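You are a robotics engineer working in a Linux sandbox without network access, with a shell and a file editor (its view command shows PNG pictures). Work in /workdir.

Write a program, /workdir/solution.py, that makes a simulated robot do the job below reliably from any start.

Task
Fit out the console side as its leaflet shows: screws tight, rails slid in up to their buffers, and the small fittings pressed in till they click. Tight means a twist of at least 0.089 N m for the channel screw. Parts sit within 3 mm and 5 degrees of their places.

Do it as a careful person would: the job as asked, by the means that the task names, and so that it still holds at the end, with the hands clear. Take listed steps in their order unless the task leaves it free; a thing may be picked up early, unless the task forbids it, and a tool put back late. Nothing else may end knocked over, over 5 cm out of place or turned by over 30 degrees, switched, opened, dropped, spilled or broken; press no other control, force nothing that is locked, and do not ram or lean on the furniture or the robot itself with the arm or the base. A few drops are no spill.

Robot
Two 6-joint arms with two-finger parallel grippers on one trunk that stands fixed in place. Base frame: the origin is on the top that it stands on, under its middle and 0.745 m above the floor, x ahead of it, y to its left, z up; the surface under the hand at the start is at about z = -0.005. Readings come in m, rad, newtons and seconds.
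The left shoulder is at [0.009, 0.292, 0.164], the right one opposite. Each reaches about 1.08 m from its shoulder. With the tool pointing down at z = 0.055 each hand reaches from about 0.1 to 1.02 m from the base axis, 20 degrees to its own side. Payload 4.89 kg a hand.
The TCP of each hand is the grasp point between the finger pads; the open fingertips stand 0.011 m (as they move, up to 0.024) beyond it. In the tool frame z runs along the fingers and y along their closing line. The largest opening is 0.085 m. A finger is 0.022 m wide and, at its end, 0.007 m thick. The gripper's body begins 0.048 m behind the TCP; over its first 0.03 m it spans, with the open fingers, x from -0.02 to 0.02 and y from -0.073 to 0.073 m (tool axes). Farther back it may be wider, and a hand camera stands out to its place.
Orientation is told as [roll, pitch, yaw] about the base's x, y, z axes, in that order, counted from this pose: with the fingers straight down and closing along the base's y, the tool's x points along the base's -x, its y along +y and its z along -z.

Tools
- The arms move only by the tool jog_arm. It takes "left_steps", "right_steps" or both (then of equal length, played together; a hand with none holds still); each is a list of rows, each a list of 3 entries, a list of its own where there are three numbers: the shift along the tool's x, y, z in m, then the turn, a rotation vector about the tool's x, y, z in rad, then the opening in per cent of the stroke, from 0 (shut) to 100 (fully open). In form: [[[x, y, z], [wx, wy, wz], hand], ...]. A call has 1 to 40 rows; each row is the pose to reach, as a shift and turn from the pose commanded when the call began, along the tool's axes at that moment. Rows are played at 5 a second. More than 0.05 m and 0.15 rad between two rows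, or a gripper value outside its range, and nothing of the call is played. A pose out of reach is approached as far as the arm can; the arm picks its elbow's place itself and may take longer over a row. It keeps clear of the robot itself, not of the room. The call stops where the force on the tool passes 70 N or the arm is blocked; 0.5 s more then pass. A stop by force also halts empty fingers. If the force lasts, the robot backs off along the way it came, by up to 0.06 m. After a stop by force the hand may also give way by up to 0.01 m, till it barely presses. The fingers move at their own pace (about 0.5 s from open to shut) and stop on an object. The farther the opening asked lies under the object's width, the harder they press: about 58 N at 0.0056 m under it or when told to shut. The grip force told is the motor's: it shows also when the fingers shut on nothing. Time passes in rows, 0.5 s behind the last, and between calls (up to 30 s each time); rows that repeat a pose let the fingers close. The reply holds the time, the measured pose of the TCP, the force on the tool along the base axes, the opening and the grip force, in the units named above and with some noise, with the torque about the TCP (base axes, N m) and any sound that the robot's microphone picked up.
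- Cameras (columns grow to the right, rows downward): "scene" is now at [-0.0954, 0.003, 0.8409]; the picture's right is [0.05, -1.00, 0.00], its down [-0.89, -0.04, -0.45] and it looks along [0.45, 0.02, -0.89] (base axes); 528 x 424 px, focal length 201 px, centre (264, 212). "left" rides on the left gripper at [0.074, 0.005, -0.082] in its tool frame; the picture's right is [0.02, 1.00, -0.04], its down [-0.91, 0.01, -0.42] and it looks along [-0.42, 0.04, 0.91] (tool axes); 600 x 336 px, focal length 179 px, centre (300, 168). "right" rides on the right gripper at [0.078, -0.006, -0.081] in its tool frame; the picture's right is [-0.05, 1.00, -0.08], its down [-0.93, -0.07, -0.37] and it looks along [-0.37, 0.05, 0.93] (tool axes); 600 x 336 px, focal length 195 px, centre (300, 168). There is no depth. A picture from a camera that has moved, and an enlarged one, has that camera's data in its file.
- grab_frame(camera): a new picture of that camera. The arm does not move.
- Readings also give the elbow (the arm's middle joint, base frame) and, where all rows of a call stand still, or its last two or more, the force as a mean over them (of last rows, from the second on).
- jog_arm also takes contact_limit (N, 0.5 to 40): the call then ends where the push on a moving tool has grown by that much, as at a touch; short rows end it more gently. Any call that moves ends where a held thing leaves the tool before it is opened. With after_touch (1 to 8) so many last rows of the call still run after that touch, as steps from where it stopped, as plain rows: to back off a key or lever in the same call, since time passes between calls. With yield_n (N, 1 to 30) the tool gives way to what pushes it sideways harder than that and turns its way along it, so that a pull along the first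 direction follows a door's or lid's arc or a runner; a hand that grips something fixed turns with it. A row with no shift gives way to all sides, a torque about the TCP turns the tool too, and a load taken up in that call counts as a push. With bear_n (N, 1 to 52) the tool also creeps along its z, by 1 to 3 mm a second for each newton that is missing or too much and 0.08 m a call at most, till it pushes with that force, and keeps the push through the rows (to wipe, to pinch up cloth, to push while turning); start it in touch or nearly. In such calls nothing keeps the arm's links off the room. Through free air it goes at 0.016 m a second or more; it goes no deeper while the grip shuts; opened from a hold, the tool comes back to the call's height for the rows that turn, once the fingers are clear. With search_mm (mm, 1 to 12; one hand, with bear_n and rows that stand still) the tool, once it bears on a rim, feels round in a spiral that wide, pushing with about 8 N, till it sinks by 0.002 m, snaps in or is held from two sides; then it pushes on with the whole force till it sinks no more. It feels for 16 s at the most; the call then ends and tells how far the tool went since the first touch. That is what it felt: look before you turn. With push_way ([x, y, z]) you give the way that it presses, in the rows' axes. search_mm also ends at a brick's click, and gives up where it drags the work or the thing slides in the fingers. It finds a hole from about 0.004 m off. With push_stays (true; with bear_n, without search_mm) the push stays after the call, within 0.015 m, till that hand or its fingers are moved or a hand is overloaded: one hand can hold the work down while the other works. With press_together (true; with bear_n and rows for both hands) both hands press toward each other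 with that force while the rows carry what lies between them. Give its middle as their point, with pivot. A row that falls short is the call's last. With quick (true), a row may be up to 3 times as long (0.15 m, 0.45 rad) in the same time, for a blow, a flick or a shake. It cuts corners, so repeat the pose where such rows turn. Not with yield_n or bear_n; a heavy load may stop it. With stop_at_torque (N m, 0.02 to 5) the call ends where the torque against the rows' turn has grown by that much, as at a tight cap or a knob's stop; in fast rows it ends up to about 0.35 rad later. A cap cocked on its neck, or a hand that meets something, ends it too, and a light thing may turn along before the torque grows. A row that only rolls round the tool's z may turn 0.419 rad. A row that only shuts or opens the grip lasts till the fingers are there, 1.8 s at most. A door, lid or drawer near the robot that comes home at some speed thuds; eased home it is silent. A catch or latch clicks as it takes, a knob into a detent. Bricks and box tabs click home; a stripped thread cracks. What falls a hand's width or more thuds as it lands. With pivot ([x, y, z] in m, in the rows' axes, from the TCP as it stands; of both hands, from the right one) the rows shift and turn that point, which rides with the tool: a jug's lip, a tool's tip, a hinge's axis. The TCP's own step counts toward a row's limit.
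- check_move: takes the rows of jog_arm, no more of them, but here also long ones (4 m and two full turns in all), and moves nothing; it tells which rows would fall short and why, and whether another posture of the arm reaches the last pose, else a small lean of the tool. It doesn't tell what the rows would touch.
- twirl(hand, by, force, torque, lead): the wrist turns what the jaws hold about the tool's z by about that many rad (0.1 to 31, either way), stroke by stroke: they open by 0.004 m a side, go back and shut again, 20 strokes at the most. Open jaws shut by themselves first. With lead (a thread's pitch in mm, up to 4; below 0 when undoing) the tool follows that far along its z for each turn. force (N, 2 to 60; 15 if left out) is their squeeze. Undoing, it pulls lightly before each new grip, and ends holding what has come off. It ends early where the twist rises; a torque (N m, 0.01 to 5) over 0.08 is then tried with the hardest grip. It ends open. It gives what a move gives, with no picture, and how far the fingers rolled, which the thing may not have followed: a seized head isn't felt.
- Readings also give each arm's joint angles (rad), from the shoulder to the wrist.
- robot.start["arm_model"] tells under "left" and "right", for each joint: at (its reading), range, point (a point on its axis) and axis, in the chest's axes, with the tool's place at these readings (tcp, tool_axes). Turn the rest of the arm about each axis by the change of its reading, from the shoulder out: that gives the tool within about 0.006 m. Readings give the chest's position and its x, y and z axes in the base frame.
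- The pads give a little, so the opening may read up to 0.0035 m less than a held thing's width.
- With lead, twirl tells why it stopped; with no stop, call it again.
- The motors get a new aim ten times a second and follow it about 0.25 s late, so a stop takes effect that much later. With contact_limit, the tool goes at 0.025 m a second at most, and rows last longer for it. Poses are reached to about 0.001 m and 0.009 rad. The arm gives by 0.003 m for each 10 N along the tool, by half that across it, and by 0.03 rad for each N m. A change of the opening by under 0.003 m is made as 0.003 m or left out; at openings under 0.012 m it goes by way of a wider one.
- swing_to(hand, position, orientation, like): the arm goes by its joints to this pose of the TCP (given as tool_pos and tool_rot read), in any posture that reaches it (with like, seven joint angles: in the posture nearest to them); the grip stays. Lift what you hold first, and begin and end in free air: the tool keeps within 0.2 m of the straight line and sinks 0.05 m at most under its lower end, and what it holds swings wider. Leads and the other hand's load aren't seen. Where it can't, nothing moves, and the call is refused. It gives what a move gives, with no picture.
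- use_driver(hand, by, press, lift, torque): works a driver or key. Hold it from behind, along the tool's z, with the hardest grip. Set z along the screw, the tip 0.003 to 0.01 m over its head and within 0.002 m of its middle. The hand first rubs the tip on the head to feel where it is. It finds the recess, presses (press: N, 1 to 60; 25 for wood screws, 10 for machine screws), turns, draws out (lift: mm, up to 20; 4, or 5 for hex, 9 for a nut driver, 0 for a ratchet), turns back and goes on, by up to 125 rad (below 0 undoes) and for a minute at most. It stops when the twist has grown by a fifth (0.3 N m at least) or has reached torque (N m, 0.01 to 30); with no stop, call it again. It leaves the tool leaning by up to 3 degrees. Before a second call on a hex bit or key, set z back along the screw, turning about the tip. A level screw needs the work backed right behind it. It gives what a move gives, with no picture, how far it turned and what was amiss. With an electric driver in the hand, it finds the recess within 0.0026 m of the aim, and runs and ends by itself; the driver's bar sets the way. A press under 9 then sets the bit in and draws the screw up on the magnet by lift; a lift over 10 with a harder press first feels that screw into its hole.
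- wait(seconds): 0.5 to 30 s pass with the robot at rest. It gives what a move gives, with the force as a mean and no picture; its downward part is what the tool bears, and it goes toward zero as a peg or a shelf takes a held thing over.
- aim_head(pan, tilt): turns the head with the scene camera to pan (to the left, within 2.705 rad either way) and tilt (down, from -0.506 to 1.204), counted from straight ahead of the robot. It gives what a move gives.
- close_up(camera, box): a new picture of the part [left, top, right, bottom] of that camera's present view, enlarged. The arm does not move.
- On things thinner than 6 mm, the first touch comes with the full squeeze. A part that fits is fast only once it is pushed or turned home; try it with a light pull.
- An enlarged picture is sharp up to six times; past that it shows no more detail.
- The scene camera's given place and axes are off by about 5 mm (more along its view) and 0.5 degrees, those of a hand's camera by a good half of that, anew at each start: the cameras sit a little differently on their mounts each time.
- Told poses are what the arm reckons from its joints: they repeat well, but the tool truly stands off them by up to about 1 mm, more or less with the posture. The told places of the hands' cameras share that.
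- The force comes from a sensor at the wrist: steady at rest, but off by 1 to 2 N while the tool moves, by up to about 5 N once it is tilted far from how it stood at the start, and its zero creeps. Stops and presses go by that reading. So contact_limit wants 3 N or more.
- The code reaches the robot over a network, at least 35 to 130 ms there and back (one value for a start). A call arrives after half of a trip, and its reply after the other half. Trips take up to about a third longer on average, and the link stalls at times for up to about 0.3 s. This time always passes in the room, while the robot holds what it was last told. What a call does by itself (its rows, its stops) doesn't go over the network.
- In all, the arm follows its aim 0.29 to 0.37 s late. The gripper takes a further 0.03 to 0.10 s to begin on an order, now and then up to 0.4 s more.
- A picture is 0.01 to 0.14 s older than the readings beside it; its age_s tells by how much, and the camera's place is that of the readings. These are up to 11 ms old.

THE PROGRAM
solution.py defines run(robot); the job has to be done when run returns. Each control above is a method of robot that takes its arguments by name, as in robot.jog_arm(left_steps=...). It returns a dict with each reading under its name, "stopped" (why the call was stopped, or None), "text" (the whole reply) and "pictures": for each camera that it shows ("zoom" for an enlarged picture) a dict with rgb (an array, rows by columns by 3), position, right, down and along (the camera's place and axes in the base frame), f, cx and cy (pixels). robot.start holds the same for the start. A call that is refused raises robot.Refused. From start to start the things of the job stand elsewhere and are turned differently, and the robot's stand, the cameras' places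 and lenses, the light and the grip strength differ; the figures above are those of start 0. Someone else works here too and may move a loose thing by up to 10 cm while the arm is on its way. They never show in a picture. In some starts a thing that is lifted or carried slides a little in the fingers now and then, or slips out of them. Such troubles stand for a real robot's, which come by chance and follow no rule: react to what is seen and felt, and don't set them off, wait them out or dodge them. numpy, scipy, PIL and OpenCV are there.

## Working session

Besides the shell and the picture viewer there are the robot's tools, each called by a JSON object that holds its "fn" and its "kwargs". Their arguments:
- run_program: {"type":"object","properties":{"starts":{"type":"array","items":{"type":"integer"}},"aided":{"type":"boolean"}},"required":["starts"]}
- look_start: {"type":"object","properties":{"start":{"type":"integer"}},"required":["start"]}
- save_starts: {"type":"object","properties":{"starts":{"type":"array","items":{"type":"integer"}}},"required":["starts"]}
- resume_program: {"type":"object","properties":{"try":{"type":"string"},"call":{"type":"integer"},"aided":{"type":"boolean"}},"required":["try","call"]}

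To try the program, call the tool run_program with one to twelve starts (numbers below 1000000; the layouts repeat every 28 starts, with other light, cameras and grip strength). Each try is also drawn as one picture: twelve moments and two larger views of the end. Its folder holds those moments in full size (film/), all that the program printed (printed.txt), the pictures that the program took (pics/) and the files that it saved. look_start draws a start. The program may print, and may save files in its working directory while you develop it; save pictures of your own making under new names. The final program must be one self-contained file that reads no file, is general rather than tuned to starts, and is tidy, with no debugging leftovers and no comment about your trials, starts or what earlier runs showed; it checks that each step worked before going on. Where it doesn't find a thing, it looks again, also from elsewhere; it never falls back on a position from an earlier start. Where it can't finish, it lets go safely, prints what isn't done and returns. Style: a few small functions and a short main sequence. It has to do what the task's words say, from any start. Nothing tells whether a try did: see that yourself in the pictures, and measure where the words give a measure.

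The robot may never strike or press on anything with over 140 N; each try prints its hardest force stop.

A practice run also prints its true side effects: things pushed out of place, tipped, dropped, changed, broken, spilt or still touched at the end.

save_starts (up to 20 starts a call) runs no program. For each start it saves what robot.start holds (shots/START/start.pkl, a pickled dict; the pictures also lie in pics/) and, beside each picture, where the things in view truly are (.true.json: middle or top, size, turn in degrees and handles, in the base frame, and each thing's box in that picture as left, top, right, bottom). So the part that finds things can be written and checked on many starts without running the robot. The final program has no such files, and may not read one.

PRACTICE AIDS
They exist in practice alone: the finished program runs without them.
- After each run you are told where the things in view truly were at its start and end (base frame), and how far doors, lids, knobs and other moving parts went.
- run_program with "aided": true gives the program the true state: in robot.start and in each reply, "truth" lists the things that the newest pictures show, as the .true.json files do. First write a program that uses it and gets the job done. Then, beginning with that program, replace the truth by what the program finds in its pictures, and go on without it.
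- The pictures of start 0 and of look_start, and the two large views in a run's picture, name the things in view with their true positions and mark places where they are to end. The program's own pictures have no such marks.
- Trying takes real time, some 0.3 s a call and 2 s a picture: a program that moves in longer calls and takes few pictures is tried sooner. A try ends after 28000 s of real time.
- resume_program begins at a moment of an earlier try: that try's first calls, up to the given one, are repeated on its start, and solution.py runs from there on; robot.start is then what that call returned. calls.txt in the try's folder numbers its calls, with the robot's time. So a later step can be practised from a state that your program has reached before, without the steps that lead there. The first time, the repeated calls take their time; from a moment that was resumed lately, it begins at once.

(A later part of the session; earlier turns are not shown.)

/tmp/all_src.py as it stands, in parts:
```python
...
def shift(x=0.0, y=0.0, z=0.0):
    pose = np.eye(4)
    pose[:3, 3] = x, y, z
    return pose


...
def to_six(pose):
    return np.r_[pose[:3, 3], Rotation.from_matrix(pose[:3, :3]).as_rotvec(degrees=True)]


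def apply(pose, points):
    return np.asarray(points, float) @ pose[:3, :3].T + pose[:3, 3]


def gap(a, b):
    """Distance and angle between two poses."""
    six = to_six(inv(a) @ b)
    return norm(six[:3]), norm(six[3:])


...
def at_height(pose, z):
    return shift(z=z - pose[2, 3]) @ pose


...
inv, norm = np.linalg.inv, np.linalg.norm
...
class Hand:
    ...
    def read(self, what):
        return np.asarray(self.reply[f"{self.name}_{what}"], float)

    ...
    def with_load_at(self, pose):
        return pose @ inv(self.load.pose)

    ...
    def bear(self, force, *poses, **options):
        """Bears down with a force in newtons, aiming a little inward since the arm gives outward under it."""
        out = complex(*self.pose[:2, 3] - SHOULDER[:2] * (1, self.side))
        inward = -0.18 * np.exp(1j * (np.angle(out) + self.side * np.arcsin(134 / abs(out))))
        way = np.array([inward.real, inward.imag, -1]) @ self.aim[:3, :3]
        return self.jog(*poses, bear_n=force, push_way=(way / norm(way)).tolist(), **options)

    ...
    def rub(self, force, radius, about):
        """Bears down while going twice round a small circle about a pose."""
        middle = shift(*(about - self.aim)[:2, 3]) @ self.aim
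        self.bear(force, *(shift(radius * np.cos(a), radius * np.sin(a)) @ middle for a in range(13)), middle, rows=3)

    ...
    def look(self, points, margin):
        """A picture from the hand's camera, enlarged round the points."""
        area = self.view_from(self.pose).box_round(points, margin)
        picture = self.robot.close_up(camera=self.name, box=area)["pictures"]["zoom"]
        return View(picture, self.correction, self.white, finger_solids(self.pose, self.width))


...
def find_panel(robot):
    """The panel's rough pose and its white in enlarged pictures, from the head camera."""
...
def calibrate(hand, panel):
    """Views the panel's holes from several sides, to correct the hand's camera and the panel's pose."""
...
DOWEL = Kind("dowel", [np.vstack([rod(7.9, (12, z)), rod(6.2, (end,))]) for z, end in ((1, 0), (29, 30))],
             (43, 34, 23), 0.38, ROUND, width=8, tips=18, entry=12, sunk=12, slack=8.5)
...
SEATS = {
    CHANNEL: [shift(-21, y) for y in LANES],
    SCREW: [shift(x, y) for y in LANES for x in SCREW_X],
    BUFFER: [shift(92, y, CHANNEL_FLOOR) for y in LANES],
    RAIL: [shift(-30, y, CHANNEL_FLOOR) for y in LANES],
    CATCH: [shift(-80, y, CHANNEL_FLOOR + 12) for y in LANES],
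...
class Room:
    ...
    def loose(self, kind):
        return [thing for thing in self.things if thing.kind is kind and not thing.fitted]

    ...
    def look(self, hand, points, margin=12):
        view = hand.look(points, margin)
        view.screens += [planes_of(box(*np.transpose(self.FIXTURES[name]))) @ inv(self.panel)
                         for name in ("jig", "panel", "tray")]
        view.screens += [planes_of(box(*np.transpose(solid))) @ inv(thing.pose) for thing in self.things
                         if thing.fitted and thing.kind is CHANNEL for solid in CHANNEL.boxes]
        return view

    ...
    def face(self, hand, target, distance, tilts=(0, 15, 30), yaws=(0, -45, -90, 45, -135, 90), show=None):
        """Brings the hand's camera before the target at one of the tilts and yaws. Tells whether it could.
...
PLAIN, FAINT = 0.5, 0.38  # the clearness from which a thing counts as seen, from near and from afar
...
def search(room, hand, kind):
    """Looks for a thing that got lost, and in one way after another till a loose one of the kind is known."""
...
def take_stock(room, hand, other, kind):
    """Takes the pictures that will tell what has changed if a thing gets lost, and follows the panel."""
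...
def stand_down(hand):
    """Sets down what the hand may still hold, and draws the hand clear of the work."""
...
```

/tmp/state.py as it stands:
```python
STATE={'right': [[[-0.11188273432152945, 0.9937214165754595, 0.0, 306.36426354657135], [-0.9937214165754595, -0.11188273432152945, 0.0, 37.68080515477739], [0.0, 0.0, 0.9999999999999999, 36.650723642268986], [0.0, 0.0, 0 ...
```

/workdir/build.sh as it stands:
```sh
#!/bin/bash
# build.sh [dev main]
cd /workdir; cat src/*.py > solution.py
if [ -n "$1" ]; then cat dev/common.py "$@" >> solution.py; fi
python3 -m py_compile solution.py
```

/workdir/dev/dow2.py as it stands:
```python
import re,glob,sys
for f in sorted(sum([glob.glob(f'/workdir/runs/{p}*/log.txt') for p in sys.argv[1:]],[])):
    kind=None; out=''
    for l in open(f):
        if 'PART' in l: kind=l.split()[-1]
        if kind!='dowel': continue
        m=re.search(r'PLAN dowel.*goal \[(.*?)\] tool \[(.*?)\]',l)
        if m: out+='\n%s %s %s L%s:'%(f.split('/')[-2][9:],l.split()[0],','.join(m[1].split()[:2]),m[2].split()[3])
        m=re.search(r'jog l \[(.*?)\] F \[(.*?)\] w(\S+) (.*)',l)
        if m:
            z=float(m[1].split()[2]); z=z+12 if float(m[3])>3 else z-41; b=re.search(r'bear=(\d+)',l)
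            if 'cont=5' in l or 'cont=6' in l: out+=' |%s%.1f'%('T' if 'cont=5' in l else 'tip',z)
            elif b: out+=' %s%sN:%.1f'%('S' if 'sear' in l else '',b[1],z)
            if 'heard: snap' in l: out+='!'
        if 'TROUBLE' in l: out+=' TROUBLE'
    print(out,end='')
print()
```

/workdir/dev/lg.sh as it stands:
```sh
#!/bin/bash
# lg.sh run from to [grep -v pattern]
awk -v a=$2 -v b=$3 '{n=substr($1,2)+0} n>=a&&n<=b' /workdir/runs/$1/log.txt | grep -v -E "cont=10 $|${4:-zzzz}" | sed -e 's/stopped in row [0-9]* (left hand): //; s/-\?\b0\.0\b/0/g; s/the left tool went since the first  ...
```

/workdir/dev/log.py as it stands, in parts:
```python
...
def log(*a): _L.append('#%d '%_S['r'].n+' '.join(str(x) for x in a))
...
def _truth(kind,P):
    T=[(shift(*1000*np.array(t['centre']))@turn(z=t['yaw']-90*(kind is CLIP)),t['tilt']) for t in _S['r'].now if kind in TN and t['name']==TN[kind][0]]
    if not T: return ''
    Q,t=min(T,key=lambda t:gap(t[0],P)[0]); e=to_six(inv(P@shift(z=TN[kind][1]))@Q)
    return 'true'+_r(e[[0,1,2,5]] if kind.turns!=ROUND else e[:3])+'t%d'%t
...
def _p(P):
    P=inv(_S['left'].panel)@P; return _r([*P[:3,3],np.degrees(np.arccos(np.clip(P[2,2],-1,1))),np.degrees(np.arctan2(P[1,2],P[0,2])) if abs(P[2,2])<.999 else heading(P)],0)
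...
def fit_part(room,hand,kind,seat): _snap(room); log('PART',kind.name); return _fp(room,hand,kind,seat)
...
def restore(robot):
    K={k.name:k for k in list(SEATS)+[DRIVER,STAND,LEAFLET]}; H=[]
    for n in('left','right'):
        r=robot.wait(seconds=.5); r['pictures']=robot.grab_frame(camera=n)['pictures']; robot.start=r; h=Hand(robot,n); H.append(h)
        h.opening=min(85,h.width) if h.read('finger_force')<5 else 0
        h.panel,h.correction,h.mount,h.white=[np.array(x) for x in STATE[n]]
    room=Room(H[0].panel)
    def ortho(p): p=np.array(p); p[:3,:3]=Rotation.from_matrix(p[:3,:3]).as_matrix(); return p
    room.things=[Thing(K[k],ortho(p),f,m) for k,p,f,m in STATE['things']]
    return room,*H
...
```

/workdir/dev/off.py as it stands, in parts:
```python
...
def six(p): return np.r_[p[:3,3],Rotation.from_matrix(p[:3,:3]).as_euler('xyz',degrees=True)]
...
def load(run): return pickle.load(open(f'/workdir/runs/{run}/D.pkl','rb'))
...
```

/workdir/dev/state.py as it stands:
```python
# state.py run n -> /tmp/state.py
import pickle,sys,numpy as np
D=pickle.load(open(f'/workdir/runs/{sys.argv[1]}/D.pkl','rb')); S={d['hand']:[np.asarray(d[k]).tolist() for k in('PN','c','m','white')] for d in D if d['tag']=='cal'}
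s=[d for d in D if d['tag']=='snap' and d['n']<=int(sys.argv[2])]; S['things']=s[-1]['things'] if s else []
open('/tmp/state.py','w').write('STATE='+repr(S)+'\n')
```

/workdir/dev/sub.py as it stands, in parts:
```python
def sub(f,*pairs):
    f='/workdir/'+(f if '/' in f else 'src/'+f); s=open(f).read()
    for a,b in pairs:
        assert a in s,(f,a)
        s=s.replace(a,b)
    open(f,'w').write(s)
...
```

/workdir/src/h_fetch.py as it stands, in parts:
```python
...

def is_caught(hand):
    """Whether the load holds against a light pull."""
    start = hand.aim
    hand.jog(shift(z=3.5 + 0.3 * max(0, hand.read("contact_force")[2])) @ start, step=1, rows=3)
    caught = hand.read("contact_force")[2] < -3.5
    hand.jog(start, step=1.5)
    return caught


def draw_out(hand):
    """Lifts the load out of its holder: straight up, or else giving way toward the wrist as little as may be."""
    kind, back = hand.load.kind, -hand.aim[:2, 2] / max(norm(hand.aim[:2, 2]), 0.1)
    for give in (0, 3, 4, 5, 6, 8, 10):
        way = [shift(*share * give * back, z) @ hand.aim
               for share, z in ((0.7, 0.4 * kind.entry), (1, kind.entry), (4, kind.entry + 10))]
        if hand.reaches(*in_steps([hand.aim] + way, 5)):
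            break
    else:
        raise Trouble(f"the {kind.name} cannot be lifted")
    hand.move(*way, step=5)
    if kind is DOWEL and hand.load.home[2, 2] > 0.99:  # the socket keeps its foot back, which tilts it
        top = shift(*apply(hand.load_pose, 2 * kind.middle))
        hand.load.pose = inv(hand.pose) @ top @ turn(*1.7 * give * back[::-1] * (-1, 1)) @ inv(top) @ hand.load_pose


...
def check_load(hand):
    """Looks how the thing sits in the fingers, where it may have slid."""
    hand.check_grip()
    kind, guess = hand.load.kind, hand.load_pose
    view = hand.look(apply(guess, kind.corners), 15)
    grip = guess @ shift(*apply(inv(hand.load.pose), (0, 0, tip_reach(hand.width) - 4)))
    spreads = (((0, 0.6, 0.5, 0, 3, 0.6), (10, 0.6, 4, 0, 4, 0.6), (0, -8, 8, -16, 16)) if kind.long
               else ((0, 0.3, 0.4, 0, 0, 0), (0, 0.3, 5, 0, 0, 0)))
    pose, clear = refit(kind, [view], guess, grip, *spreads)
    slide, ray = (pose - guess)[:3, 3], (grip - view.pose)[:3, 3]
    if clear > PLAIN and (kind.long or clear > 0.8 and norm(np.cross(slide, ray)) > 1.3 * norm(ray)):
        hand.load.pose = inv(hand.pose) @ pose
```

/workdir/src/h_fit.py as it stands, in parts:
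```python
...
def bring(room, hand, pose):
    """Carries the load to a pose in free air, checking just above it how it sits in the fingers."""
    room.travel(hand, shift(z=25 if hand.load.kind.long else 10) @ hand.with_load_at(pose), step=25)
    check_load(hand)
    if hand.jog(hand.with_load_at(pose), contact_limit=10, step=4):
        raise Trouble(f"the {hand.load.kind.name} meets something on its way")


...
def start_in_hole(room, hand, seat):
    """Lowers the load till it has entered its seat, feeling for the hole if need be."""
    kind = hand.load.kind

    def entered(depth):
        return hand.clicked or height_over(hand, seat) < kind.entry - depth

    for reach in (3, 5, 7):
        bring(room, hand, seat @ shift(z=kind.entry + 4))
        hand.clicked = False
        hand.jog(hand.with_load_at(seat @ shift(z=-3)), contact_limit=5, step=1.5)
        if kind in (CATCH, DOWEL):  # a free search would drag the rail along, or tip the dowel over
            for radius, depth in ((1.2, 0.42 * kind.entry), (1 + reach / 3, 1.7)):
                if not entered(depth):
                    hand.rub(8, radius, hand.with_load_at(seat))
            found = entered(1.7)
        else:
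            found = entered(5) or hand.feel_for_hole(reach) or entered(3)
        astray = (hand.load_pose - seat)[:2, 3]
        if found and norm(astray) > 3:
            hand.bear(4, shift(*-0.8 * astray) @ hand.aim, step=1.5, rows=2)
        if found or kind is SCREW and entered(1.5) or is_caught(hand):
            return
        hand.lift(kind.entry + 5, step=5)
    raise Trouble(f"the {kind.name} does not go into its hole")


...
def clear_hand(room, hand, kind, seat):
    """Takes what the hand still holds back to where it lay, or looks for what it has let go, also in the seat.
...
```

{"fn": "run_program", "kwargs": {"starts": [399,407,412,416,24,37], "aided": true}}

```text
start 399: the program ran to its end; ended at 429 s after 303 calls; force stops 0; side effects: none; picture: runs/072_start399/film.png
truly, at the start (base frame, m): runner channel middle [0.131, 0.214, 0.007], turned -76.0 degrees; runner rail middle [0.311, 0.271, 0.016], turned -68.0 degrees; runner channel middle [0.222, 0.248, 0.007], turned -73.0 degrees; runner rail middle [0.376, 0.282, 0.016], turned -75.0 degrees; runner buffer middle [0.372, -0.319, 0.021], turned -75.0 degrees; release catch middle [0.423, -0.326, 0.015], turned -76.0 degrees; panel clip middle [0.395, -0.395, 0.015], turned 14.0 degrees; runner buffer middle [0.376, -0.352, 0.021], turned -74.0 degrees; release catch middle [0.445, -0.413, 0.015], turned -76.0 degrees; panel clip middle [0.411, -0.458, 0.015], turned 14.0 degrees; fluted dowel middle [0.278, -0.305, 0.013], turned -76.0 degrees; fluted dowel middle [0.288, -0.344, 0.013], turned -76.0 degrees; fluted dowel middle [0.298, -0.383, 0.013], turned -76.0 degrees; fluted dowel middle [0.308, -0.422, 0.013], turned -76.0 degrees; fluted dowel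 middle [0.317, -0.461, 0.013], turned -76.0 degrees; fluted dowel middle [0.327, -0.499, 0.013], turned -76.0 degrees
truly, at the end (base frame, m): runner channel middle [0.131, 0.214, 0.007], turned -76.0 degrees; runner rail middle [0.311, 0.271, 0.016], turned -68.0 degrees; runner channel middle [0.222, 0.248, 0.007], turned -73.0 degrees; runner rail middle [0.376, 0.282, 0.016], turned -75.0 degrees; runner buffer middle [0.372, -0.319, 0.021], turned -75.0 degrees; release catch middle [0.423, -0.326, 0.015], turned -76.0 degrees; panel clip middle [0.395, -0.395, 0.015], turned 14.0 degrees; runner buffer middle [0.376, -0.352, 0.021], turned -74.0 degrees; release catch middle [0.445, -0.413, 0.015], turned -76.0 degrees; panel clip middle [0.411, -0.458, 0.015], turned 14.0 degrees; channel screw middle [0.326, -0.319, 0.012], turned -76.0 degrees; channel screw middle [0.338, -0.368, 0.012], turned -76.0 degrees; fluted dowel middle [0.414, 0.064, 0.039], turned -74.0 degrees; fluted dowel middle [0.441, -0.042, 0.038], turned -80.0 degrees; fluted dowel middle [0.26, -0.201, 0.038], turned -75.0 degrees; console side middle [0.337, -0.069, 0.027], turned -76.0 degrees
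truly, parts that move: way bar (green end pushed in: it drives in; red: o slides from -5 (shut) to 5 (open) mm: 5 at the start, 5 to 5 on the way, 5 at the end; electric cross screwdriver shaft turns from 0 (shut) to 360 (open) degrees: 0.1 at the start, 0.1 to 0.1 on the way, 0.1 at the end
calls 303 cpu 32 real 472

start 407: the program ran to its end; ended at 461 s after 292 calls; force stops 0; side effects: none; picture: runs/072_start407/film.png
truly, at the start (base frame, m): runner channel middle [0.135, 0.233, 0.004], turned -65.0 degrees; runner rail middle [0.304, 0.28, 0.014], turned -83.0 degrees; runner channel middle [0.217, 0.26, 0.004], turned -71.0 degrees; runner rail middle [0.386, 0.286, 0.014], turned -86.0 degrees; runner buffer middle [0.366, -0.267, 0.018], turned -101.0 degrees; release catch middle [0.39, -0.322, 0.013], turned -79.0 degrees; panel clip middle [0.358, -0.39, 0.013], turned 11.0 degrees; runner buffer middle [0.334, -0.304, 0.018], turned -73.0 degrees; release catch middle [0.407, -0.41, 0.013], turned -79.0 degrees; panel clip middle [0.371, -0.453, 0.013], turned 11.0 degrees; channel screw middle [0.313, -0.409, 0.01], turned -79.0 degrees; channel screw middle [0.323, -0.458, 0.01], turned -79.0 degrees; fluted dowel middle [0.247, -0.294, 0.011], turned -79.0 degrees; fluted dowel middle [0.255, -0.333, 0.011], turned -79.0 degrees; electric cross screwdriver middle [0.572, -0.343, 0.151], turned -115.0 degrees; console side leaflet middle [0.591, 0.039, 0.124], turned -72.0 degrees
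truly, at the end (base frame, m): runner channel middle [0.135, 0.233, 0.004], turned -65.0 degrees; runner rail middle [0.304, 0.28, 0.014], turned -83.0 degrees; runner channel middle [0.217, 0.26, 0.004], turned -71.0 degrees; runner rail middle [0.386, 0.286, 0.014], turned -86.0 degrees; runner buffer middle [0.366, -0.267, 0.018], turned -101.0 degrees; release catch middle [0.39, -0.322, 0.013], turned -79.0 degrees; panel clip middle [0.358, -0.39, 0.013], turned 11.0 degrees; runner buffer middle [0.334, -0.304, 0.018], turned -73.0 degrees; release catch middle [0.407, -0.41, 0.013], turned -79.0 degrees; panel clip middle [0.371, -0.453, 0.013], turned 11.0 degrees; fluted dowel middle [0.234, -0.189, 0.036], turned -81.0 degrees; console side middle [0.318, -0.061, 0.025], turned -79.0 degrees; electric cross screwdriver middle [0.572, -0.343, 0.151], turned -115.0 degrees; cross screwdriver middle [0.608, -0.267, 0.093], turned -115.0 degrees; tool block middle [0.591, -0.305, 0.027], turned -115.0 degrees; console side leaflet middle [0.591, 0.039, 0.124], turned -72.0 degrees
truly, parts that move: way bar (green end pushed in: it drives in; red: o slides from -5 (shut) to 5 (open) mm: 5 at the start, 5 to 5 on the way, 5 at the end
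calls 292 cpu 32 real 497

start 412: the program ran to its end; ended at 443 s after 301 calls; force stops 0; side effects: none; picture: runs/072_start412/film.png
truly, at the start (base frame, m): runner channel middle [0.192, 0.388, 0.009], turned -89.0 degrees; runner rail middle [0.362, 0.399, 0.018], turned -91.0 degrees; runner channel middle [0.277, 0.38, 0.009], turned -81.0 degrees; runner rail middle [0.437, 0.41, 0.018], turned -85.0 degrees; runner buffer middle [0.363, -0.144, 0.022], turned -92.0 degrees; release catch middle [0.391, -0.206, 0.017], turned -85.0 degrees; panel clip middle [0.352, -0.269, 0.017], turned 5.0 degrees; runner buffer middle [0.339, -0.224, 0.022], turned -105.0 degrees; release catch middle [0.399, -0.295, 0.017], turned -85.0 degrees; panel clip middle [0.358, -0.334, 0.017], turned 5.0 degrees; channel screw middle [0.297, -0.184, 0.014], turned -85.0 degrees; channel screw middle [0.305, -0.283, 0.014], turned -85.0 degrees; fluted dowel middle [0.251, -0.163, 0.015], turned -85.0 degrees; fluted dowel middle [0.255, -0.203, 0.015], turned -85.0 degrees; fluted dowel middle [0.258, -0.242, 0.015], turned -85.0 degrees; fluted dowel middle [0.262, -0.282, 0.015], turned -85.0 degrees
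truly, at the end (base frame, m): runner channel middle [0.192, 0.388, 0.009], turned -89.0 degrees; runner rail middle [0.362, 0.399, 0.018], turned -91.0 degrees; runner channel middle [0.277, 0.38, 0.009], turned -81.0 degrees; runner rail middle [0.437, 0.41, 0.018], turned -85.0 degrees; runner buffer middle [0.363, -0.144, 0.022], turned -92.0 degrees; release catch middle [0.391, -0.206, 0.017], turned -85.0 degrees; panel clip middle [0.352, -0.269, 0.017], turned 5.0 degrees; runner buffer middle [0.339, -0.224, 0.022], turned -105.0 degrees; release catch middle [0.399, -0.295, 0.017], turned -85.0 degrees; panel clip middle [0.358, -0.334, 0.017], turned 5.0 degrees; fluted dowel middle [0.249, -0.057, 0.04], turned -81.0 degrees; console side middle [0.347, 0.062, 0.029], turned -85.0 degrees; cross screwdriver middle [0.508, -0.228, 0.097], turned -104.0 degrees; electric cross screwdriver middle [0.487, -0.309, 0.155], turned -104.0 degrees; tool block middle [0.498, -0.268, 0.031], turned -104.0 degrees; console side leaflet middle [0.617, 0.148, 0.129], turned -79.0 degrees
truly, parts that move: way bar (green end pushed in: it drives in; red: o slides from -5 (shut) to 5 (open) mm: 5 at the start, 5 to 5 on the way, 5 at the end; electric cross screwdriver shaft turns from 0 (shut) to 360 (open) degrees: 0.1 at the start, 0.1 to 0.1 on the way, 0.1 at the end
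calls 301 cpu 32 real 474

start 416: the program ran to its end; ended at 453 s after 306 calls; force stops 0; side effects: none; picture: runs/072_start416/film.png
truly, at the start (base frame, m): runner channel middle [0.274, 0.35, 0.007], turned -94.0 degrees; runner rail middle [0.413, 0.312, 0.016], turned -94.0 degrees; runner channel middle [0.345, 0.341, 0.007], turned -98.0 degrees; runner rail middle [0.491, 0.343, 0.016], turned -99.0 degrees; runner buffer middle [0.266, -0.227, 0.021], turned -90.0 degrees; release catch middle [0.306, -0.267, 0.015], turned -99.0 degrees; panel clip middle [0.253, -0.32, 0.015], turned -9.0 degrees; runner buffer middle [0.26, -0.272, 0.021], turned -102.0 degrees; release catch middle [0.292, -0.356, 0.015], turned -99.0 degrees; panel clip middle [0.243, -0.384, 0.015], turned -9.0 degrees; channel screw middle [0.219, -0.224, 0.012], turned -99.0 degrees; electric cross screwdriver middle [0.43, -0.336, 0.153], turned -82.0 degrees; way bar (green end pushed in: it drives in; red: o middle [0.425, -0.337, 0.103], slid to 0.005 (shut -0.005, open 0.005); cross screwdriver middle [0.419, -0.253, 0.095], turned -82.0 degrees; tool block middle [0.425, -0.294, 0.029], turned -82.0 degrees; console side middle [0.326, 0.002, 0.027], turned -99.0 degrees
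truly, at the end (base frame, m): runner channel middle [0.274, 0.35, 0.007], turned -94.0 degrees; runner rail middle [0.413, 0.312, 0.016], turned -94.0 degrees; runner channel middle [0.345, 0.341, 0.007], turned -98.0 degrees; runner rail middle [0.491, 0.343, 0.016], turned -99.0 degrees; runner buffer middle [0.266, -0.227, 0.021], turned -90.0 degrees; release catch middle [0.306, -0.267, 0.015], turned -99.0 degrees; panel clip middle [0.253, -0.32, 0.015], turned -9.0 degrees; runner buffer middle [0.26, -0.272, 0.021], turned -102.0 degrees; release catch middle [0.292, -0.356, 0.015], turned -99.0 degrees; panel clip middle [0.243, -0.384, 0.015], turned -9.0 degrees; fluted dowel middle [0.203, -0.089, 0.039], turned -95.0 degrees; console side middle [0.326, 0.003, 0.027], turned -99.0 degrees; cross screwdriver middle [0.419, -0.253, 0.095], turned -82.0 degrees; electric cross screwdriver middle [0.43, -0.336, 0.153], turned -82.0 degrees; tool block middle [0.425, -0.294, 0.029], turned -82.0 degrees
truly, parts that move: way bar (green end pushed in: it drives in; red: o slides from -5 (shut) to 5 (open) mm: 5 at the start, 5 to 5 on the way, 5 at the end; electric cross screwdriver shaft turns from 0 (shut) to 360 (open) degrees: 0.1 at the start, 0.1 to 0.1 on the way, 0.1 at the end
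calls 306 cpu 32 real 493

start 24: the program ran to its end; ended at 550 s after 370 calls; force stops 0; side effects: none; picture: runs/072_start24/film.png
truly, at the start (base frame, m): runner channel middle [0.274, 0.35, 0.007], turned -94.0 degrees; runner rail middle [0.413, 0.312, 0.016], turned -94.0 degrees; runner channel middle [0.345, 0.341, 0.007], turned -98.0 degrees; runner rail middle [0.491, 0.343, 0.016], turned -99.0 degrees; runner buffer middle [0.266, -0.227, 0.021], turned -90.0 degrees; release catch middle [0.306, -0.267, 0.015], turned -99.0 degrees; panel clip middle [0.253, -0.32, 0.015], turned -9.0 degrees; runner buffer middle [0.26, -0.272, 0.021], turned -102.0 degrees; release catch middle [0.292, -0.356, 0.015], turned -99.0 degrees; panel clip middle [0.243, -0.384, 0.015], turned -9.0 degrees; fluted dowel middle [0.168, -0.272, 0.013], turned -99.0 degrees; fluted dowel middle [0.162, -0.312, 0.013], turned -99.0 degrees; fluted dowel middle [0.156, -0.351, 0.013], turned -99.0 degrees; console side leaflet middle [0.633, 0.112, 0.127], turned -93.0 degrees; electric cross screwdriver middle [0.43, -0.336, 0.153], turned -82.0 degrees; way bar (green end pushed in: it drives in; red: o middle [0.425, -0.337, 0.103], slid to 0.005 (shut -0.005, open 0.005)
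truly, at the end (base frame, m): runner channel middle [0.274, 0.35, 0.007], turned -94.0 degrees; runner rail middle [0.413, 0.312, 0.016], turned -94.0 degrees; runner channel middle [0.345, 0.341, 0.007], turned -98.0 degrees; runner rail middle [0.491, 0.343, 0.016], turned -99.0 degrees; runner buffer middle [0.266, -0.227, 0.021], turned -90.0 degrees; release catch middle [0.306, -0.267, 0.015], turned -99.0 degrees; panel clip middle [0.253, -0.32, 0.015], turned -9.0 degrees; runner buffer middle [0.26, -0.272, 0.021], turned -102.0 degrees; release catch middle [0.292, -0.356, 0.015], turned -99.0 degrees; panel clip middle [0.243, -0.384, 0.015], turned -9.0 degrees; fluted dowel middle [0.203, -0.089, 0.039], turned -83.0 degrees; console side middle [0.326, 0.003, 0.027], turned -99.0 degrees; cross screwdriver middle [0.419, -0.253, 0.095], turned -82.0 degrees; electric cross screwdriver middle [0.43, -0.336, 0.153], turned -82.0 degrees; tool block middle [0.425, -0.294, 0.029], turned -82.0 degrees
truly, parts that move: way bar (green end pushed in: it drives in; red: o slides from -5 (shut) to 5 (open) mm: 5 at the start, 5 to 5 on the way, 5 at the end; electric cross screwdriver shaft turns from 0 (shut) to 360 (open) degrees: 0.1 at the start, 0.1 to 0.1 on the way, 0.1 at the end
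#307 TROUBLE the dowel does not click in
A fresh attempt with the dowel: the dowel does not click in.
calls 370 cpu 43 real 601

start 37: the program ran to its end; ended at 462 s after 312 calls; force stops 0; side effects: none; picture: runs/072_start37/film.png
truly, at the start (base frame, m): runner channel middle [0.241, 0.362, 0.008], turned -86.0 degrees; runner rail middle [0.397, 0.344, 0.018], turned -91.0 degrees; runner channel middle [0.319, 0.356, 0.008], turned -93.0 degrees; runner rail middle [0.482, 0.33, 0.018], turned -109.0 degrees; runner buffer middle [0.269, -0.195, 0.022], turned -102.0 degrees; release catch middle [0.307, -0.25, 0.017], turned -97.0 degrees; panel clip middle [0.257, -0.304, 0.017], turned -7.0 degrees; runner buffer middle [0.271, -0.237, 0.022], turned -123.0 degrees; release catch middle [0.297, -0.339, 0.017], turned -97.0 degrees; panel clip middle [0.249, -0.369, 0.017], turned -7.0 degrees; electric cross screwdriver middle [0.501, -0.309, 0.155], turned -69.0 degrees; cross screwdriver middle [0.472, -0.23, 0.097], turned -69.0 degrees; console side leaflet middle [0.614, 0.11, 0.128], turned -95.0 degrees; console side middle [0.319, 0.021, 0.029], turned -97.0 degrees; way bar (green end pushed in: it drives in; red: o middle [0.496, -0.31, 0.104], slid to 0.005 (shut -0.005, open 0.005); tool block middle [0.486, -0.268, 0.031], turned -69.0 degrees
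truly, at the end (base frame, m): runner channel middle [0.241, 0.362, 0.008], turned -86.0 degrees; runner rail middle [0.397, 0.344, 0.018], turned -91.0 degrees; runner channel middle [0.319, 0.356, 0.008], turned -93.0 degrees; runner rail middle [0.482, 0.33, 0.018], turned -109.0 degrees; runner buffer middle [0.269, -0.195, 0.022], turned -102.0 degrees; release catch middle [0.307, -0.25, 0.017], turned -97.0 degrees; panel clip middle [0.257, -0.304, 0.017], turned -7.0 degrees; runner buffer middle [0.271, -0.237, 0.022], turned -123.0 degrees; release catch middle [0.297, -0.339, 0.017], turned -97.0 degrees; panel clip middle [0.249, -0.369, 0.017], turned -7.0 degrees; fluted dowel middle [0.2, -0.075, 0.04], turned -98.0 degrees; console side middle [0.319, 0.021, 0.029], turned -97.0 degrees; cross screwdriver middle [0.472, -0.23, 0.097], turned -69.0 degrees; electric cross screwdriver middle [0.501, -0.309, 0.155], turned -69.0 degrees; tool block middle [0.486, -0.268, 0.031], turned -69.0 degrees
truly, parts that move: way bar (green end pushed in: it drives in; red: o slides from -5 (shut) to 5 (open) mm: 5 at the start, 5 to 5 on the way, 5 at the end; electric cross screwdriver shaft turns from 0 (shut) to 360 (open) degrees: 0.1 at the start, 0.1 to 0.1 on the way, 0.1 at the end
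calls 312 cpu 31 real 503
```

```bash
cd /workdir; python3 dev/dow2.py 072 | grep -e "-107" | cut -c1-170; grep -h PULL runs/072*/log.txt; W=170 dev/lg.sh 072_start24 270 345 'height'
```

```text
24 #196 -110,-107 L0: |T10.5 8N:8.1 10N:7.4 20N:4.8 |tip5.9 10N:5.6 20N:5.4 30N:4.0 40N:-1.1! 45N:-1.9
24 #238 -0,-107 L20: |T10.2 8N:8.8 10N:8.8 20N:5.2 |tip6.6 10N:6.2 20N:5.9 30N:4.8 40N:-1.1! 45N:-1.9
24 #272 110,-107 L38: |T-1.6 10N:-1.6 20N:-2.1 |tip-1.2 TROUBLE
24 #330 110,-107 L29: |T9.9 8N:9.4 10N:9.3 20N:5.5 |tip6.2 10N:5.9 20N:5.7 30N:4.7 40N:-0.2! 45N:-0.2
37 #199 -110,-107 L0: |T10.7 8N:6.0 10N:5.7 20N:4.6 |tip5.4 10N:5.1 20N:4.5 30N:-0.2! 45N:-0.5
37 #234 0,-107 L10: |T10.7 8N:9.4 10N:9.4 20N:5.9 |tip6.6 10N:6.3 20N:6.0 30N:5.1 40N:-0.3! 45N:-0.4
37 #272 110,-107 L20: |T12.2 8N:9.5 10N:9.4 20N:5.6 |tip6.4 10N:6.1 20N:5.8 30N:4.8 40N:-0.3! 45N:-0.4
399 #195 -110,-107 L0: |T10.3 8N:7.6 10N:6.8 20N:4.8 |tip6.7 10N:6.4 20N:6.2 30N:4.5 40N:4.4 52N:-1.8! 45N:-1.8
399 #230 -0,-107 L10: |T12.0 8N:6.0 10N:5.6 20N:2.1 |tip3.8 10N:3.6 20N:0.6! 45N:-0.1
399 #263 110,-107 L20: |T10.4 8N:8.9 10N:9.2 20N:5.0 |tip6.7 10N:6.4 20N:6.2 30N:5.5 40N:0.1! 45N:0.1
407 #184 -110,-107 L0: |T9.6 8N:8.2 10N:7.4 20N:4.3 |tip6.2 10N:5.9 20N:5.7 30N:4.8 40N:0.1! 45N:0.0
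407 #219 0,-107 L10: |T9.4 8N:6.3 10N:5.1 20N:3.7 |tip5.4 10N:5.2 20N:4.9 30N:0.3! 45N:0.1
407 #252 110,-107 L20: |T10.4 8N:8.7 10N:8.9 20N:5.4 |tip6.9 10N:6.6 20N:6.5 30N:5.3 40N:0.2! 45N:0.1
412 #194 -110,-107 L0: |T10.4 8N:8.1 10N:7.3 20N:5.1 |tip5.7 10N:5.5 20N:5.6 30N:4.5 40N:-0.3! 45N:-0.4
412 #228 0,-107 L0: |T8.5 8N:5.2 10N:5.1 20N:1.9 |tip2.9 10N:2.6 20N:0.0! 45N:-0.4
412 #261 110,-107 L0: |T10.8 8N:9.2 10N:9.4 20N:5.4 |tip6.1 10N:5.8 20N:5.3 30N:3.8 40N:-0.4! 45N:-0.4
416 #185 -110,-107 L0: |T9.4 8N:5.5 10N:5.1 20N:1.8 |tip2.8 10N:2.5 20N:-0.1! 45N:-0.5
416 #225 0,-107 L20: |T10.2 8N:8.9 10N:8.8 20N:5.0 |tip6.7 10N:6.5 20N:6.2 30N:4.3 40N:4.1 52N:-2.2! 45N:-2.1
416 #263 110,-107 L38: |T10.3 8N:6.9 10N:5.6 20N:4.3 |tip5.7 10N:5.4 20N:5.0 30N:0.0! 45N:-0.3
#178 PULL f0 7.0 rest 7.0 2: dz 0.0 F 2.6 3.5: dz 0.0 F 0.3 5: dz 0.3 F -3.4 6: dz 0.3 F -3.4
#298 PULL f0 6.3 rest 6.7 2: dz 0.0 F 2.5 3.5: dz 2.0 F 1.6 5: dz 3.7 F 1.9 6: dz 4.6 F 1.7
#352 PULL f0 6.6 rest 6.2 2: dz 0.0 F 1.7 3.5: dz 0.0 F -0.7 5: dz 0.1 F -3.1 6: dz 2.7 F 0.6
#181 PULL f0 7.9 rest 8.0 2: dz 0.0 F 3.3 3.5: dz 0.0 F 1.4 5: dz 0.2 F -2.5 6: dz 2.5 F 0.3
#294 PULL f0 6.7 rest 6.5 2: dz 0.0 F 0.7 3.5: dz 0.5 F -1.0 5: dz 2.6 F -0.1 6: dz 3.6 F 0.0
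#178 PULL f0 7.7 rest 7.6 2: dz 0.0 F 2.9 3.5: dz 0.0 F 1.1 5: dz 0.0 F -3.4 6: dz 0.4 F -4.1
#285 PULL f0 8.1 rest 8.3 2: dz 0.0 F 4.3 3.5: dz 0.1 F 0.0 5: dz 1.8 F -1.0 6: dz 2.6 F -1.1
#166 PULL f0 8.6 rest 8.2 2: dz 0.0 F 4.1 3.5: dz 0.0 F 2.2 5: dz 0.1 F -2.8 6: dz 0.7 F -4.3
#274 PULL f0 7.1 rest 6.8 2: dz 0.0 F 2.8 3.5: dz 0.0 F 0.9 5: dz 2.3 F -0.2 6: dz 3.4 F -0.1
#177 PULL f0 9.1 rest 9.2 2: dz 0.0 F 2.7 3.5: dz 0.0 F 0.8 5: dz 0.0 F -2.0 6: dz 0.7 F -3.7
#283 PULL f0 7.1 rest 7.5 2: dz 0.0 F 3.1 3.5: dz 0.1 F -0.3 5: dz 0.1 F -2.6 6: dz 2.8 F 0.0
#177 PULL f0 8.0 rest 8.0 2: dz 0.0 F 4.0 3.5: dz 0.0 F -0.7 5: dz 0.0 F -3.0 6: dz 0.1 F -5.0
#289 PULL f0 7.8 rest 7.7 2: dz 0.0 F 2.9 3.5: dz 0.0 F 0.5 5: dz 0.9 F -4.3 6: dz 1.6 F -5.1
#272 PLAN dowel at [415 -114 -38 0 117] tool [407 -99 2 38 117] c1046 w8 goal [110 -107 -12 0 120] tool [101 -92 28 38 120]
#276 spot dowel 0.88 [-0.4 -0.2 0 0 0 0] true[0.1 -0.9 -0.3]t0
#278 spot dowel 0.96 [0.4 0.3 0 0 0 0] true[-0.3 -1.2 -0.3]t0
#290 check_load dowel 0.83 [0 -0.6 -13.8 0 0 0] true[0.2 0.1 13.5]t2
#292 jog l [110.1 -107.8 -13.6] F [0 1 6] w8.1 cont=5 
#298 PULL f0 6.3 rest 6.7 2: dz 0 F 2.5 3.5: dz 2.0 F 1.6 5: dz 3.7 F 1.9 6: dz 4.6 F 1.7
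#299 jog l [109.9 -107.5 -13.6] F [-0 2 9] w8.1 bear=10 
#300 jog l [110.4 -106.5 -14.1] F [1 2 21] w8.1 bear=20 
#306 jog l [110.5 -106.8 39.8] F [0 0 1] w0.0 cont=6 
#307 !! TROUBLE the dowel does not click in
#318 CHANGES 1.6[107 -89 5] 1.1[301 -110 -21] 0.8[213 -97 -21]
#327 LOCATE dowel 0.92 [110 -111 4 89 99] true[0.3 -0.6 0.7]t89
#330 PLAN dowel at [110 -111 4 89 99] tool [105 -76 21 60 99] c229 w8 goal [110 -107 -12 0 -90] tool [110 -124 24 29 -90]
#333 spot dowel 2.06 [0 0 0.1 -0.1 0 0] true[-0.6 0.5 0.6]t89
#335 spot dowel 1.94 [0 0.2 0.1 0.2 0 0] true[-0.6 0.3 0.6]t89
#343 check_load dowel 1.18 [0 -0.6 -0.1 0 0 0] true[-1.1 -0.1 -0.4]t1
#345 jog l [110.2 -106.9 -2.1] F [1 -2 -1] w7.8 cont=5 touch
```

```bash
cd /workdir && cat > /tmp/a.py <<'EOF'
exec(open('/workdir/dev/off.py').read())
for r in ('072_start24','072_start399','072_start416'):
    D=load(r); PN=[d for d in D if d['tag']=='cal'][1]['PN']; last={}
    for d in D:
        for t in d.get('T') or []:
            if t['name']=='fluted dowel':
                p=apply(inv(PN),1000*np.array(t['centre']))
                if p[0]<150: last[tuple((p[:2]/50).round())]=(p.round(1).tolist(),t['tilt'],d.get('n'))
    print(r,*last.values())
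EOF
python3 /tmp/a.py; grep -n "def locate" -A32 src/g_look.py; grep -n "def find_stray" -A22 src/g_look.py; grep -n "^def search" -A32 src/g_look.py; grep -n "^def postures" -A16 src/g_look.py
```

```text
072_start24 ([-111.1, 106.2, 29.7], 1, 102) ([-0.1, 108.2, 30.7], 0, 135) ([110.2, 108.0, 29.7], 1, 169) ([-109.4, -108.0, 28.7], 1, 209) ([0.6, -106.2, 29.7], 1, 251) ([108.9, -106.7, 28.7], 1, 343)
072_start399 ([-109.8, 107.1, 2.1], 0, 276) ([-0.4, 107.0, 2.1], 1, 276) ([108.7, 105.9, 29.1], 0, 169) ([-109.3, -108.8, 29.1], 1, 208) ([-1.1, -105.5, 30.1], 1, 244) ([110.0, -107.0, 29.1], 1, 276)
072_start416 ([-110.0, 105.9, 28.4], 1, 102) ([-0.8, 106.2, 29.4], 1, 135) ([109.3, 106.7, 29.4], 0, 168) ([-111.2, -106.7, 28.4], 0, 198) ([0.3, -108.0, 29.4], 1, 238) ([110.6, -108.5, 29.4], 2, 280)
190:def locate(room, hand, kind, place):
191-    """Looks at a place from three sides and notes the thing that lies there. Tells whether one does."""
192-    point, views = place[:3, 3], []
193-    sides = (((22, 12), (0, -30, 30)), ((-22, -12), (0, -30, 30)), ((25, -25, 12), (-90, -60, 90)),
194-             ((40, 30), (-45, -20)), ((40, 25), (30, 60, 10)))
195-    for extra, (tilts, yaws) in itertools.product((0, 90), sides):
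196-        if len(views) < 3 and room.face(hand, point, 140 + 0.7 * kind.size + extra, tilts, yaws):
197-            views.append(room.look(hand, point + box(*3 * [kind.size + 20]) * (1, 1, 0.2)))
198-    pose, clear = any_pose(room, kind, views, place) if len(views) > 1 else (None, 0.0)
199-    if clear < (FAINT + PLAIN) / 2 or room.afloat(kind, pose) > 12:
200-        return False
201-    if kind is BUFFER and shows_hole(room, hand, pose) or kind is DOWEL and pose[2, 2] < 0:
202-        pose = pose @ kind.end_for_end
203-    if kind.turns == ROUND:  # puts y level
204-        pose = pose @ turn(z=np.degrees(np.arctan2(pose[2, 1], pose[2, 0])))
205-    afloat = room.afloat(kind, pose)
206-    room.things.append(Thing(kind, shift(z=-afloat * (abs(afloat) < 2)) @ pose, stray=True))
207-    return True
208-
209-
210-def find_stray(room, hand, kind, least):
211-    """Looks for a thing where the workplace has changed by at least that score. Tells whether it found one."""
212-    for place, score in changes(room, hand, kind)[:3]:
213-        if score > least and locate(room, hand, kind, place):
214-            if not room.loose(DOWEL) and apply(inv(room.panel), place[:3, 3])[0] > 150:  # they may be in the way
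215-                survey(room, hand, TRAY, OVER_TRAY[0], [DOWEL])
216-            return True
217-    return False
218-
219-
220-def search(room, hand, kind):
221-    """Looks for a thing that got lost, and in one way after another till a loose one of the kind is known."""
222-    ground, pairs = (RACK, OVER_RACK) if kind.long else (TRAY, OVER_TRAY)
210:def find_stray(room, hand, kind, least):
211-    """Looks for a thing where the workplace has changed by at least that score. Tells whether it found one."""
212-    for place, score in changes(room, hand, kind)[:3]:
213-        if score > least and locate(room, hand, kind, place):
214-            if not room.loose(DOWEL) and apply(inv(room.panel), place[:3, 3])[0] > 150:  # they may be in the way
215-                survey(room, hand, TRAY, OVER_TRAY[0], [DOWEL])
216-            return True
217-    return False
218-
219-
220-def search(room, hand, kind):
221-    """Looks for a thing that got lost, and in one way after another till a loose one of the kind is known."""
222-    ground, pairs = (RACK, OVER_RACK) if kind.long else (TRAY, OVER_TRAY)
223-    if room.lost and not find_stray(room, hand, kind, 0.6 if kind in (BUFFER, CATCH) else 1.15):
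224-        room.things += [Thing(kind, pose) for pose in room.sockets[-1:]]  # it may have fallen back
225-    room.lost = False
226-    for standpoints, least in zip(pairs + pairs[:1], (1.15, 0.8, 0.5, 0.3)):
227-        if not room.loose(kind):
228-            survey(room, hand, ground, standpoints, [kind], min(FAINT, 0.2 + least / 6))
229-        if room.loose(kind) or find_stray(room, hand, kind, least):
230-            return
231-        if least < 1:
232-            room.forget(kind)
220:def search(room, hand, kind):
221-    """Looks for a thing that got lost, and in one way after another till a loose one of the kind is known."""
222-    ground, pairs = (RACK, OVER_RACK) if kind.long else (TRAY, OVER_TRAY)
223-    if room.lost and not find_stray(room, hand, kind, 0.6 if kind in (BUFFER, CATCH) else 1.15):
224-        room.things += [Thing(kind, pose) for pose in room.sockets[-1:]]  # it may have fallen back
225-    room.lost = False
226-    for standpoints, least in zip(pairs + pairs[:1], (1.15, 0.8, 0.5, 0.3)):
227-        if not room.loose(kind):
228-            survey(room, hand, ground, standpoints, [kind], min(FAINT, 0.2 + least / 6))
229-        if room.loose(kind) or find_stray(room, hand, kind, least):
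230-            return
231-        if least < 1:
232-            room.forget(kind)
233-    room.dismissed = []  # so that a fresh search passes over no place
234-    raise Trouble(f"no {kind.name} is to be seen")
235-
236-
237-def spot(room, hand, thing):
238-    """Looks at a thing from near and corrects its pose. Tells whether it is there."""
239-    kind, guesses = thing.kind, [thing.pose]
240-    view = room.look(hand, apply(thing.pose, kind.corners))
241-    frame = shift(*apply(thing.pose, kind.middle)) @ turn(z=heading(thing.pose))
242-    spins_unseen = kind.turns == ROUND and abs(thing.pose[2, 2]) > 0.95
243-    doubt = 3 if thing.stray or spins_unseen else 8  # these were found from more than one side
244-    spread = np.array((50, 8, 0, 0, 0, 5) if kind.long else (doubt, doubt, 0, 0, 0, 0 if spins_unseen else 20))
245-    if 180 not in kind.turns and not thing.stray:
246-        guesses.append(thing.pose @ turn(z=180))
247-    pose, clear = clearest(refit(kind, [view], guess, frame, np.minimum(spread, 3), spread) for guess in guesses)
248-    if kind.long:
249-        pose, clear = refit(kind, [view], pose, pose @ shift(*kind.middle), (1, 1, 0, 0, 0, 1), (4, 4, 6, 15, 4, 1))
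250-    seen = clear > PLAIN * (1.3 if kind.long and not thing.stray else 1)
251-    if seen:
252-        thing.pose = pose
139:def postures(kind):
140-    """Turns in steps of 45 degrees that leave a thing looking different each."""
141-    shapes = {}
142-    for yaw, pitch, spin in itertools.product(range(0, 360, 45), range(0, 181, 45), range(0, 360, 90)):
143-        posture = turn(z=yaw) @ turn(y=pitch) @ turn(z=spin) @ shift(*-kind.middle)
144-        shapes.setdefault(frozenset(map(tuple, np.round(apply(posture, kind.corners) + 0.0123, 1))), posture)
145-    return list(shapes.values())
146-
147-
148-def weight(room, kind, views, pose, clear):
149-    """How much speaks for a thing at this pose: nothing if it is one of those known, or sunk in anything but a hole."""
150-    axis = np.linspace(0.4, 1.6, 7)[:, None] * kind.middle if kind.turns == ROUND else kind.middle[None]
151-    if any(norm(apply(pose, axis)[:, None] - apply(thing.pose, axis), axis=2).min() < 0.7 * kind.width
152-           for thing in room.things if thing.kind is kind):
153-        return 0.0
154-    sunk = -Room(room.panel).afloat(kind, pose) - kind.sunk * (abs(pose[2, 2]) > 0.95)
155-    sunk *= not room.emptied(pose)
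```

```bash
cd /workdir && python3 dev/dow2.py 060 063 065 068 071 072 | grep -E "45N:-(1\.[5-9]|[2-9]\.[0-9])$" | awk '{print $1,$2,$3,$NF}' > /tmp/deep.txt; wc -l /tmp/deep.txt; cat > /tmp/a.py <<'EOF'
exec(open('/workdir/dev/off.py').read())
n=0
for l in open('/tmp/deep.txt'):
    s,c,uv,h=l.split(); uv=np.array(eval(uv)); 
    for run in glob.glob(f'/workdir/runs/0[67]?_start{s}/log.txt'):
        if c+' PLAN dowel' not in open(run).read(): continue
        D=load(run.split('/')[-2]); PN=[d for d in D if d['tag']=='cal'][1]['PN']; last={}
        for d in D:
            for t in d.get('T') or []:
                if t['name']=='fluted dowel':
                    p=apply(inv(PN),1000*np.array(t['centre']))
                    if p[0]<150 and p[2]<8: last[tuple((p[:2]/110).round())]=round(float(p[2]),1)
        k=tuple((uv/110).round())
        if k in last: print(run.split('/')[-2],uv,h,'this',last[k],'all',list(last.values())); n+=1
    if n>8: break
EOF
python3 /tmp/a.py
```

```text
22 /tmp/deep.txt
060_start93 [  0 107] 45N:-2.2 this 2.1 all [2.1, 2.1, 2.1, 2.1, 2.1]
060_start95 [   0 -107] 45N:-2.0 this 2.2 all [3.2, 2.2, 2.2, 2.2, 2.2]
063_start173 [  0 107] 45N:-2.0 this 2.0 all [3.0, 2.0, 3.0, 2.0, 3.0]
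063_start201 [   0 -107] 45N:-1.8 this 1.9 all [1.9, 1.9, 1.9, 2.9, 1.9]
063_start97 [  0 107] 45N:-1.7 this 2.5 all [2.5, 2.5, 2.5, 2.5, 2.5]
065_start24 [110 107] 45N:-1.8 this 2.0 all [2.0, 2.0, 3.0, 2.0, 2.0]
065_start52 [110 107] 45N:-1.7 this 1.9 all [2.9, 2.9, 2.9, 2.9, 1.9]
068_start37 [-110  107] 45N:-2.2 this 2.9 all [2.9, 1.9, 2.9, 2.9, 2.9]
068_start37 [   0 -107] 45N:-2.0 this 1.9 all [2.9, 1.9, 2.9, 2.9, 2.9]
```

```bash
cd /workdir && python3 - <<'EOF'
exec(open('/workdir/dev/sub.py').read())
sub('h_fetch.py',
("""shift(z=3.5 + 0.3 * max(0, hand.read("contact_force")[2]))""","""shift(z=4 + 0.3 * max(0, hand.read("contact_force")[2]))"""),
("""[2] < -3.5""","""[2] < -2.5"""),
("""def is_caught(hand):""","""def in_seat(hand, seat):
    return gap(hand.load_pose, seat)[0] < hand.load.kind.entry + 2


def is_caught(hand):"""),
("""        draw_out(hand)
        if gap(goal, seat)[0] < 1:
            return goal
""","""        for_seat = gap(goal, seat)[0] < 1
        if not (for_seat and in_seat(hand, seat) and is_caught(hand)):  # else it would take the panel along
            draw_out(hand)
        if for_seat:
            return goal
"""),
("""    if clear > PLAIN and (kind.long or clear > 0.8 and norm(np.cross(slide, ray)) > 1.3 * norm(ray)):
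""","""    across_view = norm(np.cross(slide, ray)) / norm(ray)
    if clear > PLAIN and (kind.long or clear > 0.8 and across_view > max(1.3, 0.25 * norm(slide))):
"""))
sub('h_fit.py',("""    for reach in (3, 5, 7):
        bring(""","""    if in_seat(hand, seat):  # it has stuck there, and is only to be set upright
        hand.bear(8, at_height(hand.with_load_at(seat), hand.aim[2, 3]), step=1.5, rows=3)
        hand.rub(8, 1.2, hand.with_load_at(seat))
        return
    for reach in (3, 5, 7):
        bring("""))
EOF
cat > dev/state2.py <<'EOF'
# state2.py run  -> /tmp/state.py from a PLAIN run's pictures (all but the last N dowels fitted)
exec(open('/workdir/dev/off.py').read())
run=sys.argv[1]; num=lambda f:int(re.search(r'(\d+)_\w+.png',f)[1])
def pic(f):
    p=json.load(open(f[:-4]+'.json')); p['rgb']=np.array(Image.open(f).convert('RGB')); return p
Q={c:[f for f in sorted(glob.glob(f'runs/{run}/pics/*_{c}.png'),key=num) if num(f)>0] for c in('left','right','scene','zoom')}
class R:
    def grab_frame(camera): return dict(pictures={camera:pic(Q[camera].pop(0))})
    def close_up(camera,box): return dict(pictures={'zoom':pic(Q['zoom'].pop(0))})
rough,white=find_panel(R); S={}
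for name in('right','left'):
    class H:
        robot=R; mount=pose=np.eye(4)
        def move(*a):pass
        def settle():pass
    H.name=name; calibrate(H,rough); rough=H.panel; S[name]=[H.panel.tolist(),H.correction.tolist(),None,white.tolist()]; print(six(H.panel),to_six(H.correction))
S['things']=[(k.name,(rough@s).tolist(),True,0) for k in SEATS for s in SEATS[k]][:-int(sys.argv[2])]
open('/tmp/state.py','w').write('STATE='+repr(S)+'\n')
EOF
python3 dev/state2.py 070_start416 2; grep -n "class Thing" -A10 src/*.py; python3 - <<'EOF'
exec(open('/workdir/dev/sub.py').read())
sub('dev/log.py',("h.panel,h.correction,h.mount,h.white=[np.array(x) for x in STATE[n]]","h.panel,h.correction,h.mount,h.white=[h.mount if x is None else np.array(x) for x in STATE[n]]"))
EOF
cat dev/t10.py
```

```text
[326.59   2.01  36.44   0.     0.   -98.63] [-0.78  0.9  -4.67  0.09 -0.06 -0.06]
[326.8    2.06  36.53   0.     0.   -98.62] [-3.98  0.95 -7.59  0.06  0.13  0.15]
src/f_room.py:42:class Thing:
src/f_room.py-43-    kind: Kind
src/f_room.py-44-    pose: np.ndarray
src/f_room.py-45-    fitted: bool = False
src/f_room.py-46-    margin: float = 0.0  # to be kept round it
src/f_room.py-47-    stray: bool = False  # it has fallen, or was put aside
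src/f_room.py-48-    jumps: int = 0  # how often it was not where the last look had it
src/f_room.py-49-
src/f_room.py-50-
src/f_room.py-51-class Room:
src/f_room.py-52-    """The workplace round the panel, and the things seen in it."""
def trial(robot):
    room,hand,right=restore(robot)
    hand.opening=0; hand.lift(25)
    room.things=[t for t in room.things if t.fitted or t.kind is not DOWEL]
    take_stock(room,hand,right,DOWEL); room.lost=True
    seat=(hand.panel@SEATS[DOWEL])[-1]
    clear_hand(room,hand,DOWEL,seat); print(room.lost,[_p(t.pose) for t in room.loose(DOWEL)])
    fit_part(room,hand,DOWEL,seat); stand_down(hand); print('done',_truth(DOWEL,seat))
```

```bash
cd /workdir; cat > dev/t14.py <<'EOF'
def trial(robot):
    room,hand,right=restore(robot)
    take_stock(room,hand,right,DOWEL); room.lost=True
    seat=(hand.panel@SEATS[DOWEL])[-2]
    clear_hand(room,hand,DOWEL,seat); print(room.lost,[_p(t.pose) for t in room.loose(DOWEL)],_truth(DOWEL,seat))
    fit_part(room,hand,DOWEL,seat); room.face(hand,seat[:3,3],200); room.look(hand,apply(seat,DOWEL.corners)); print('done',_truth(DOWEL,seat)); stand_down(hand)
EOF
./build.sh dev/log.py /tmp/state.py dev/t14.py
```

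```text
(no output)
```

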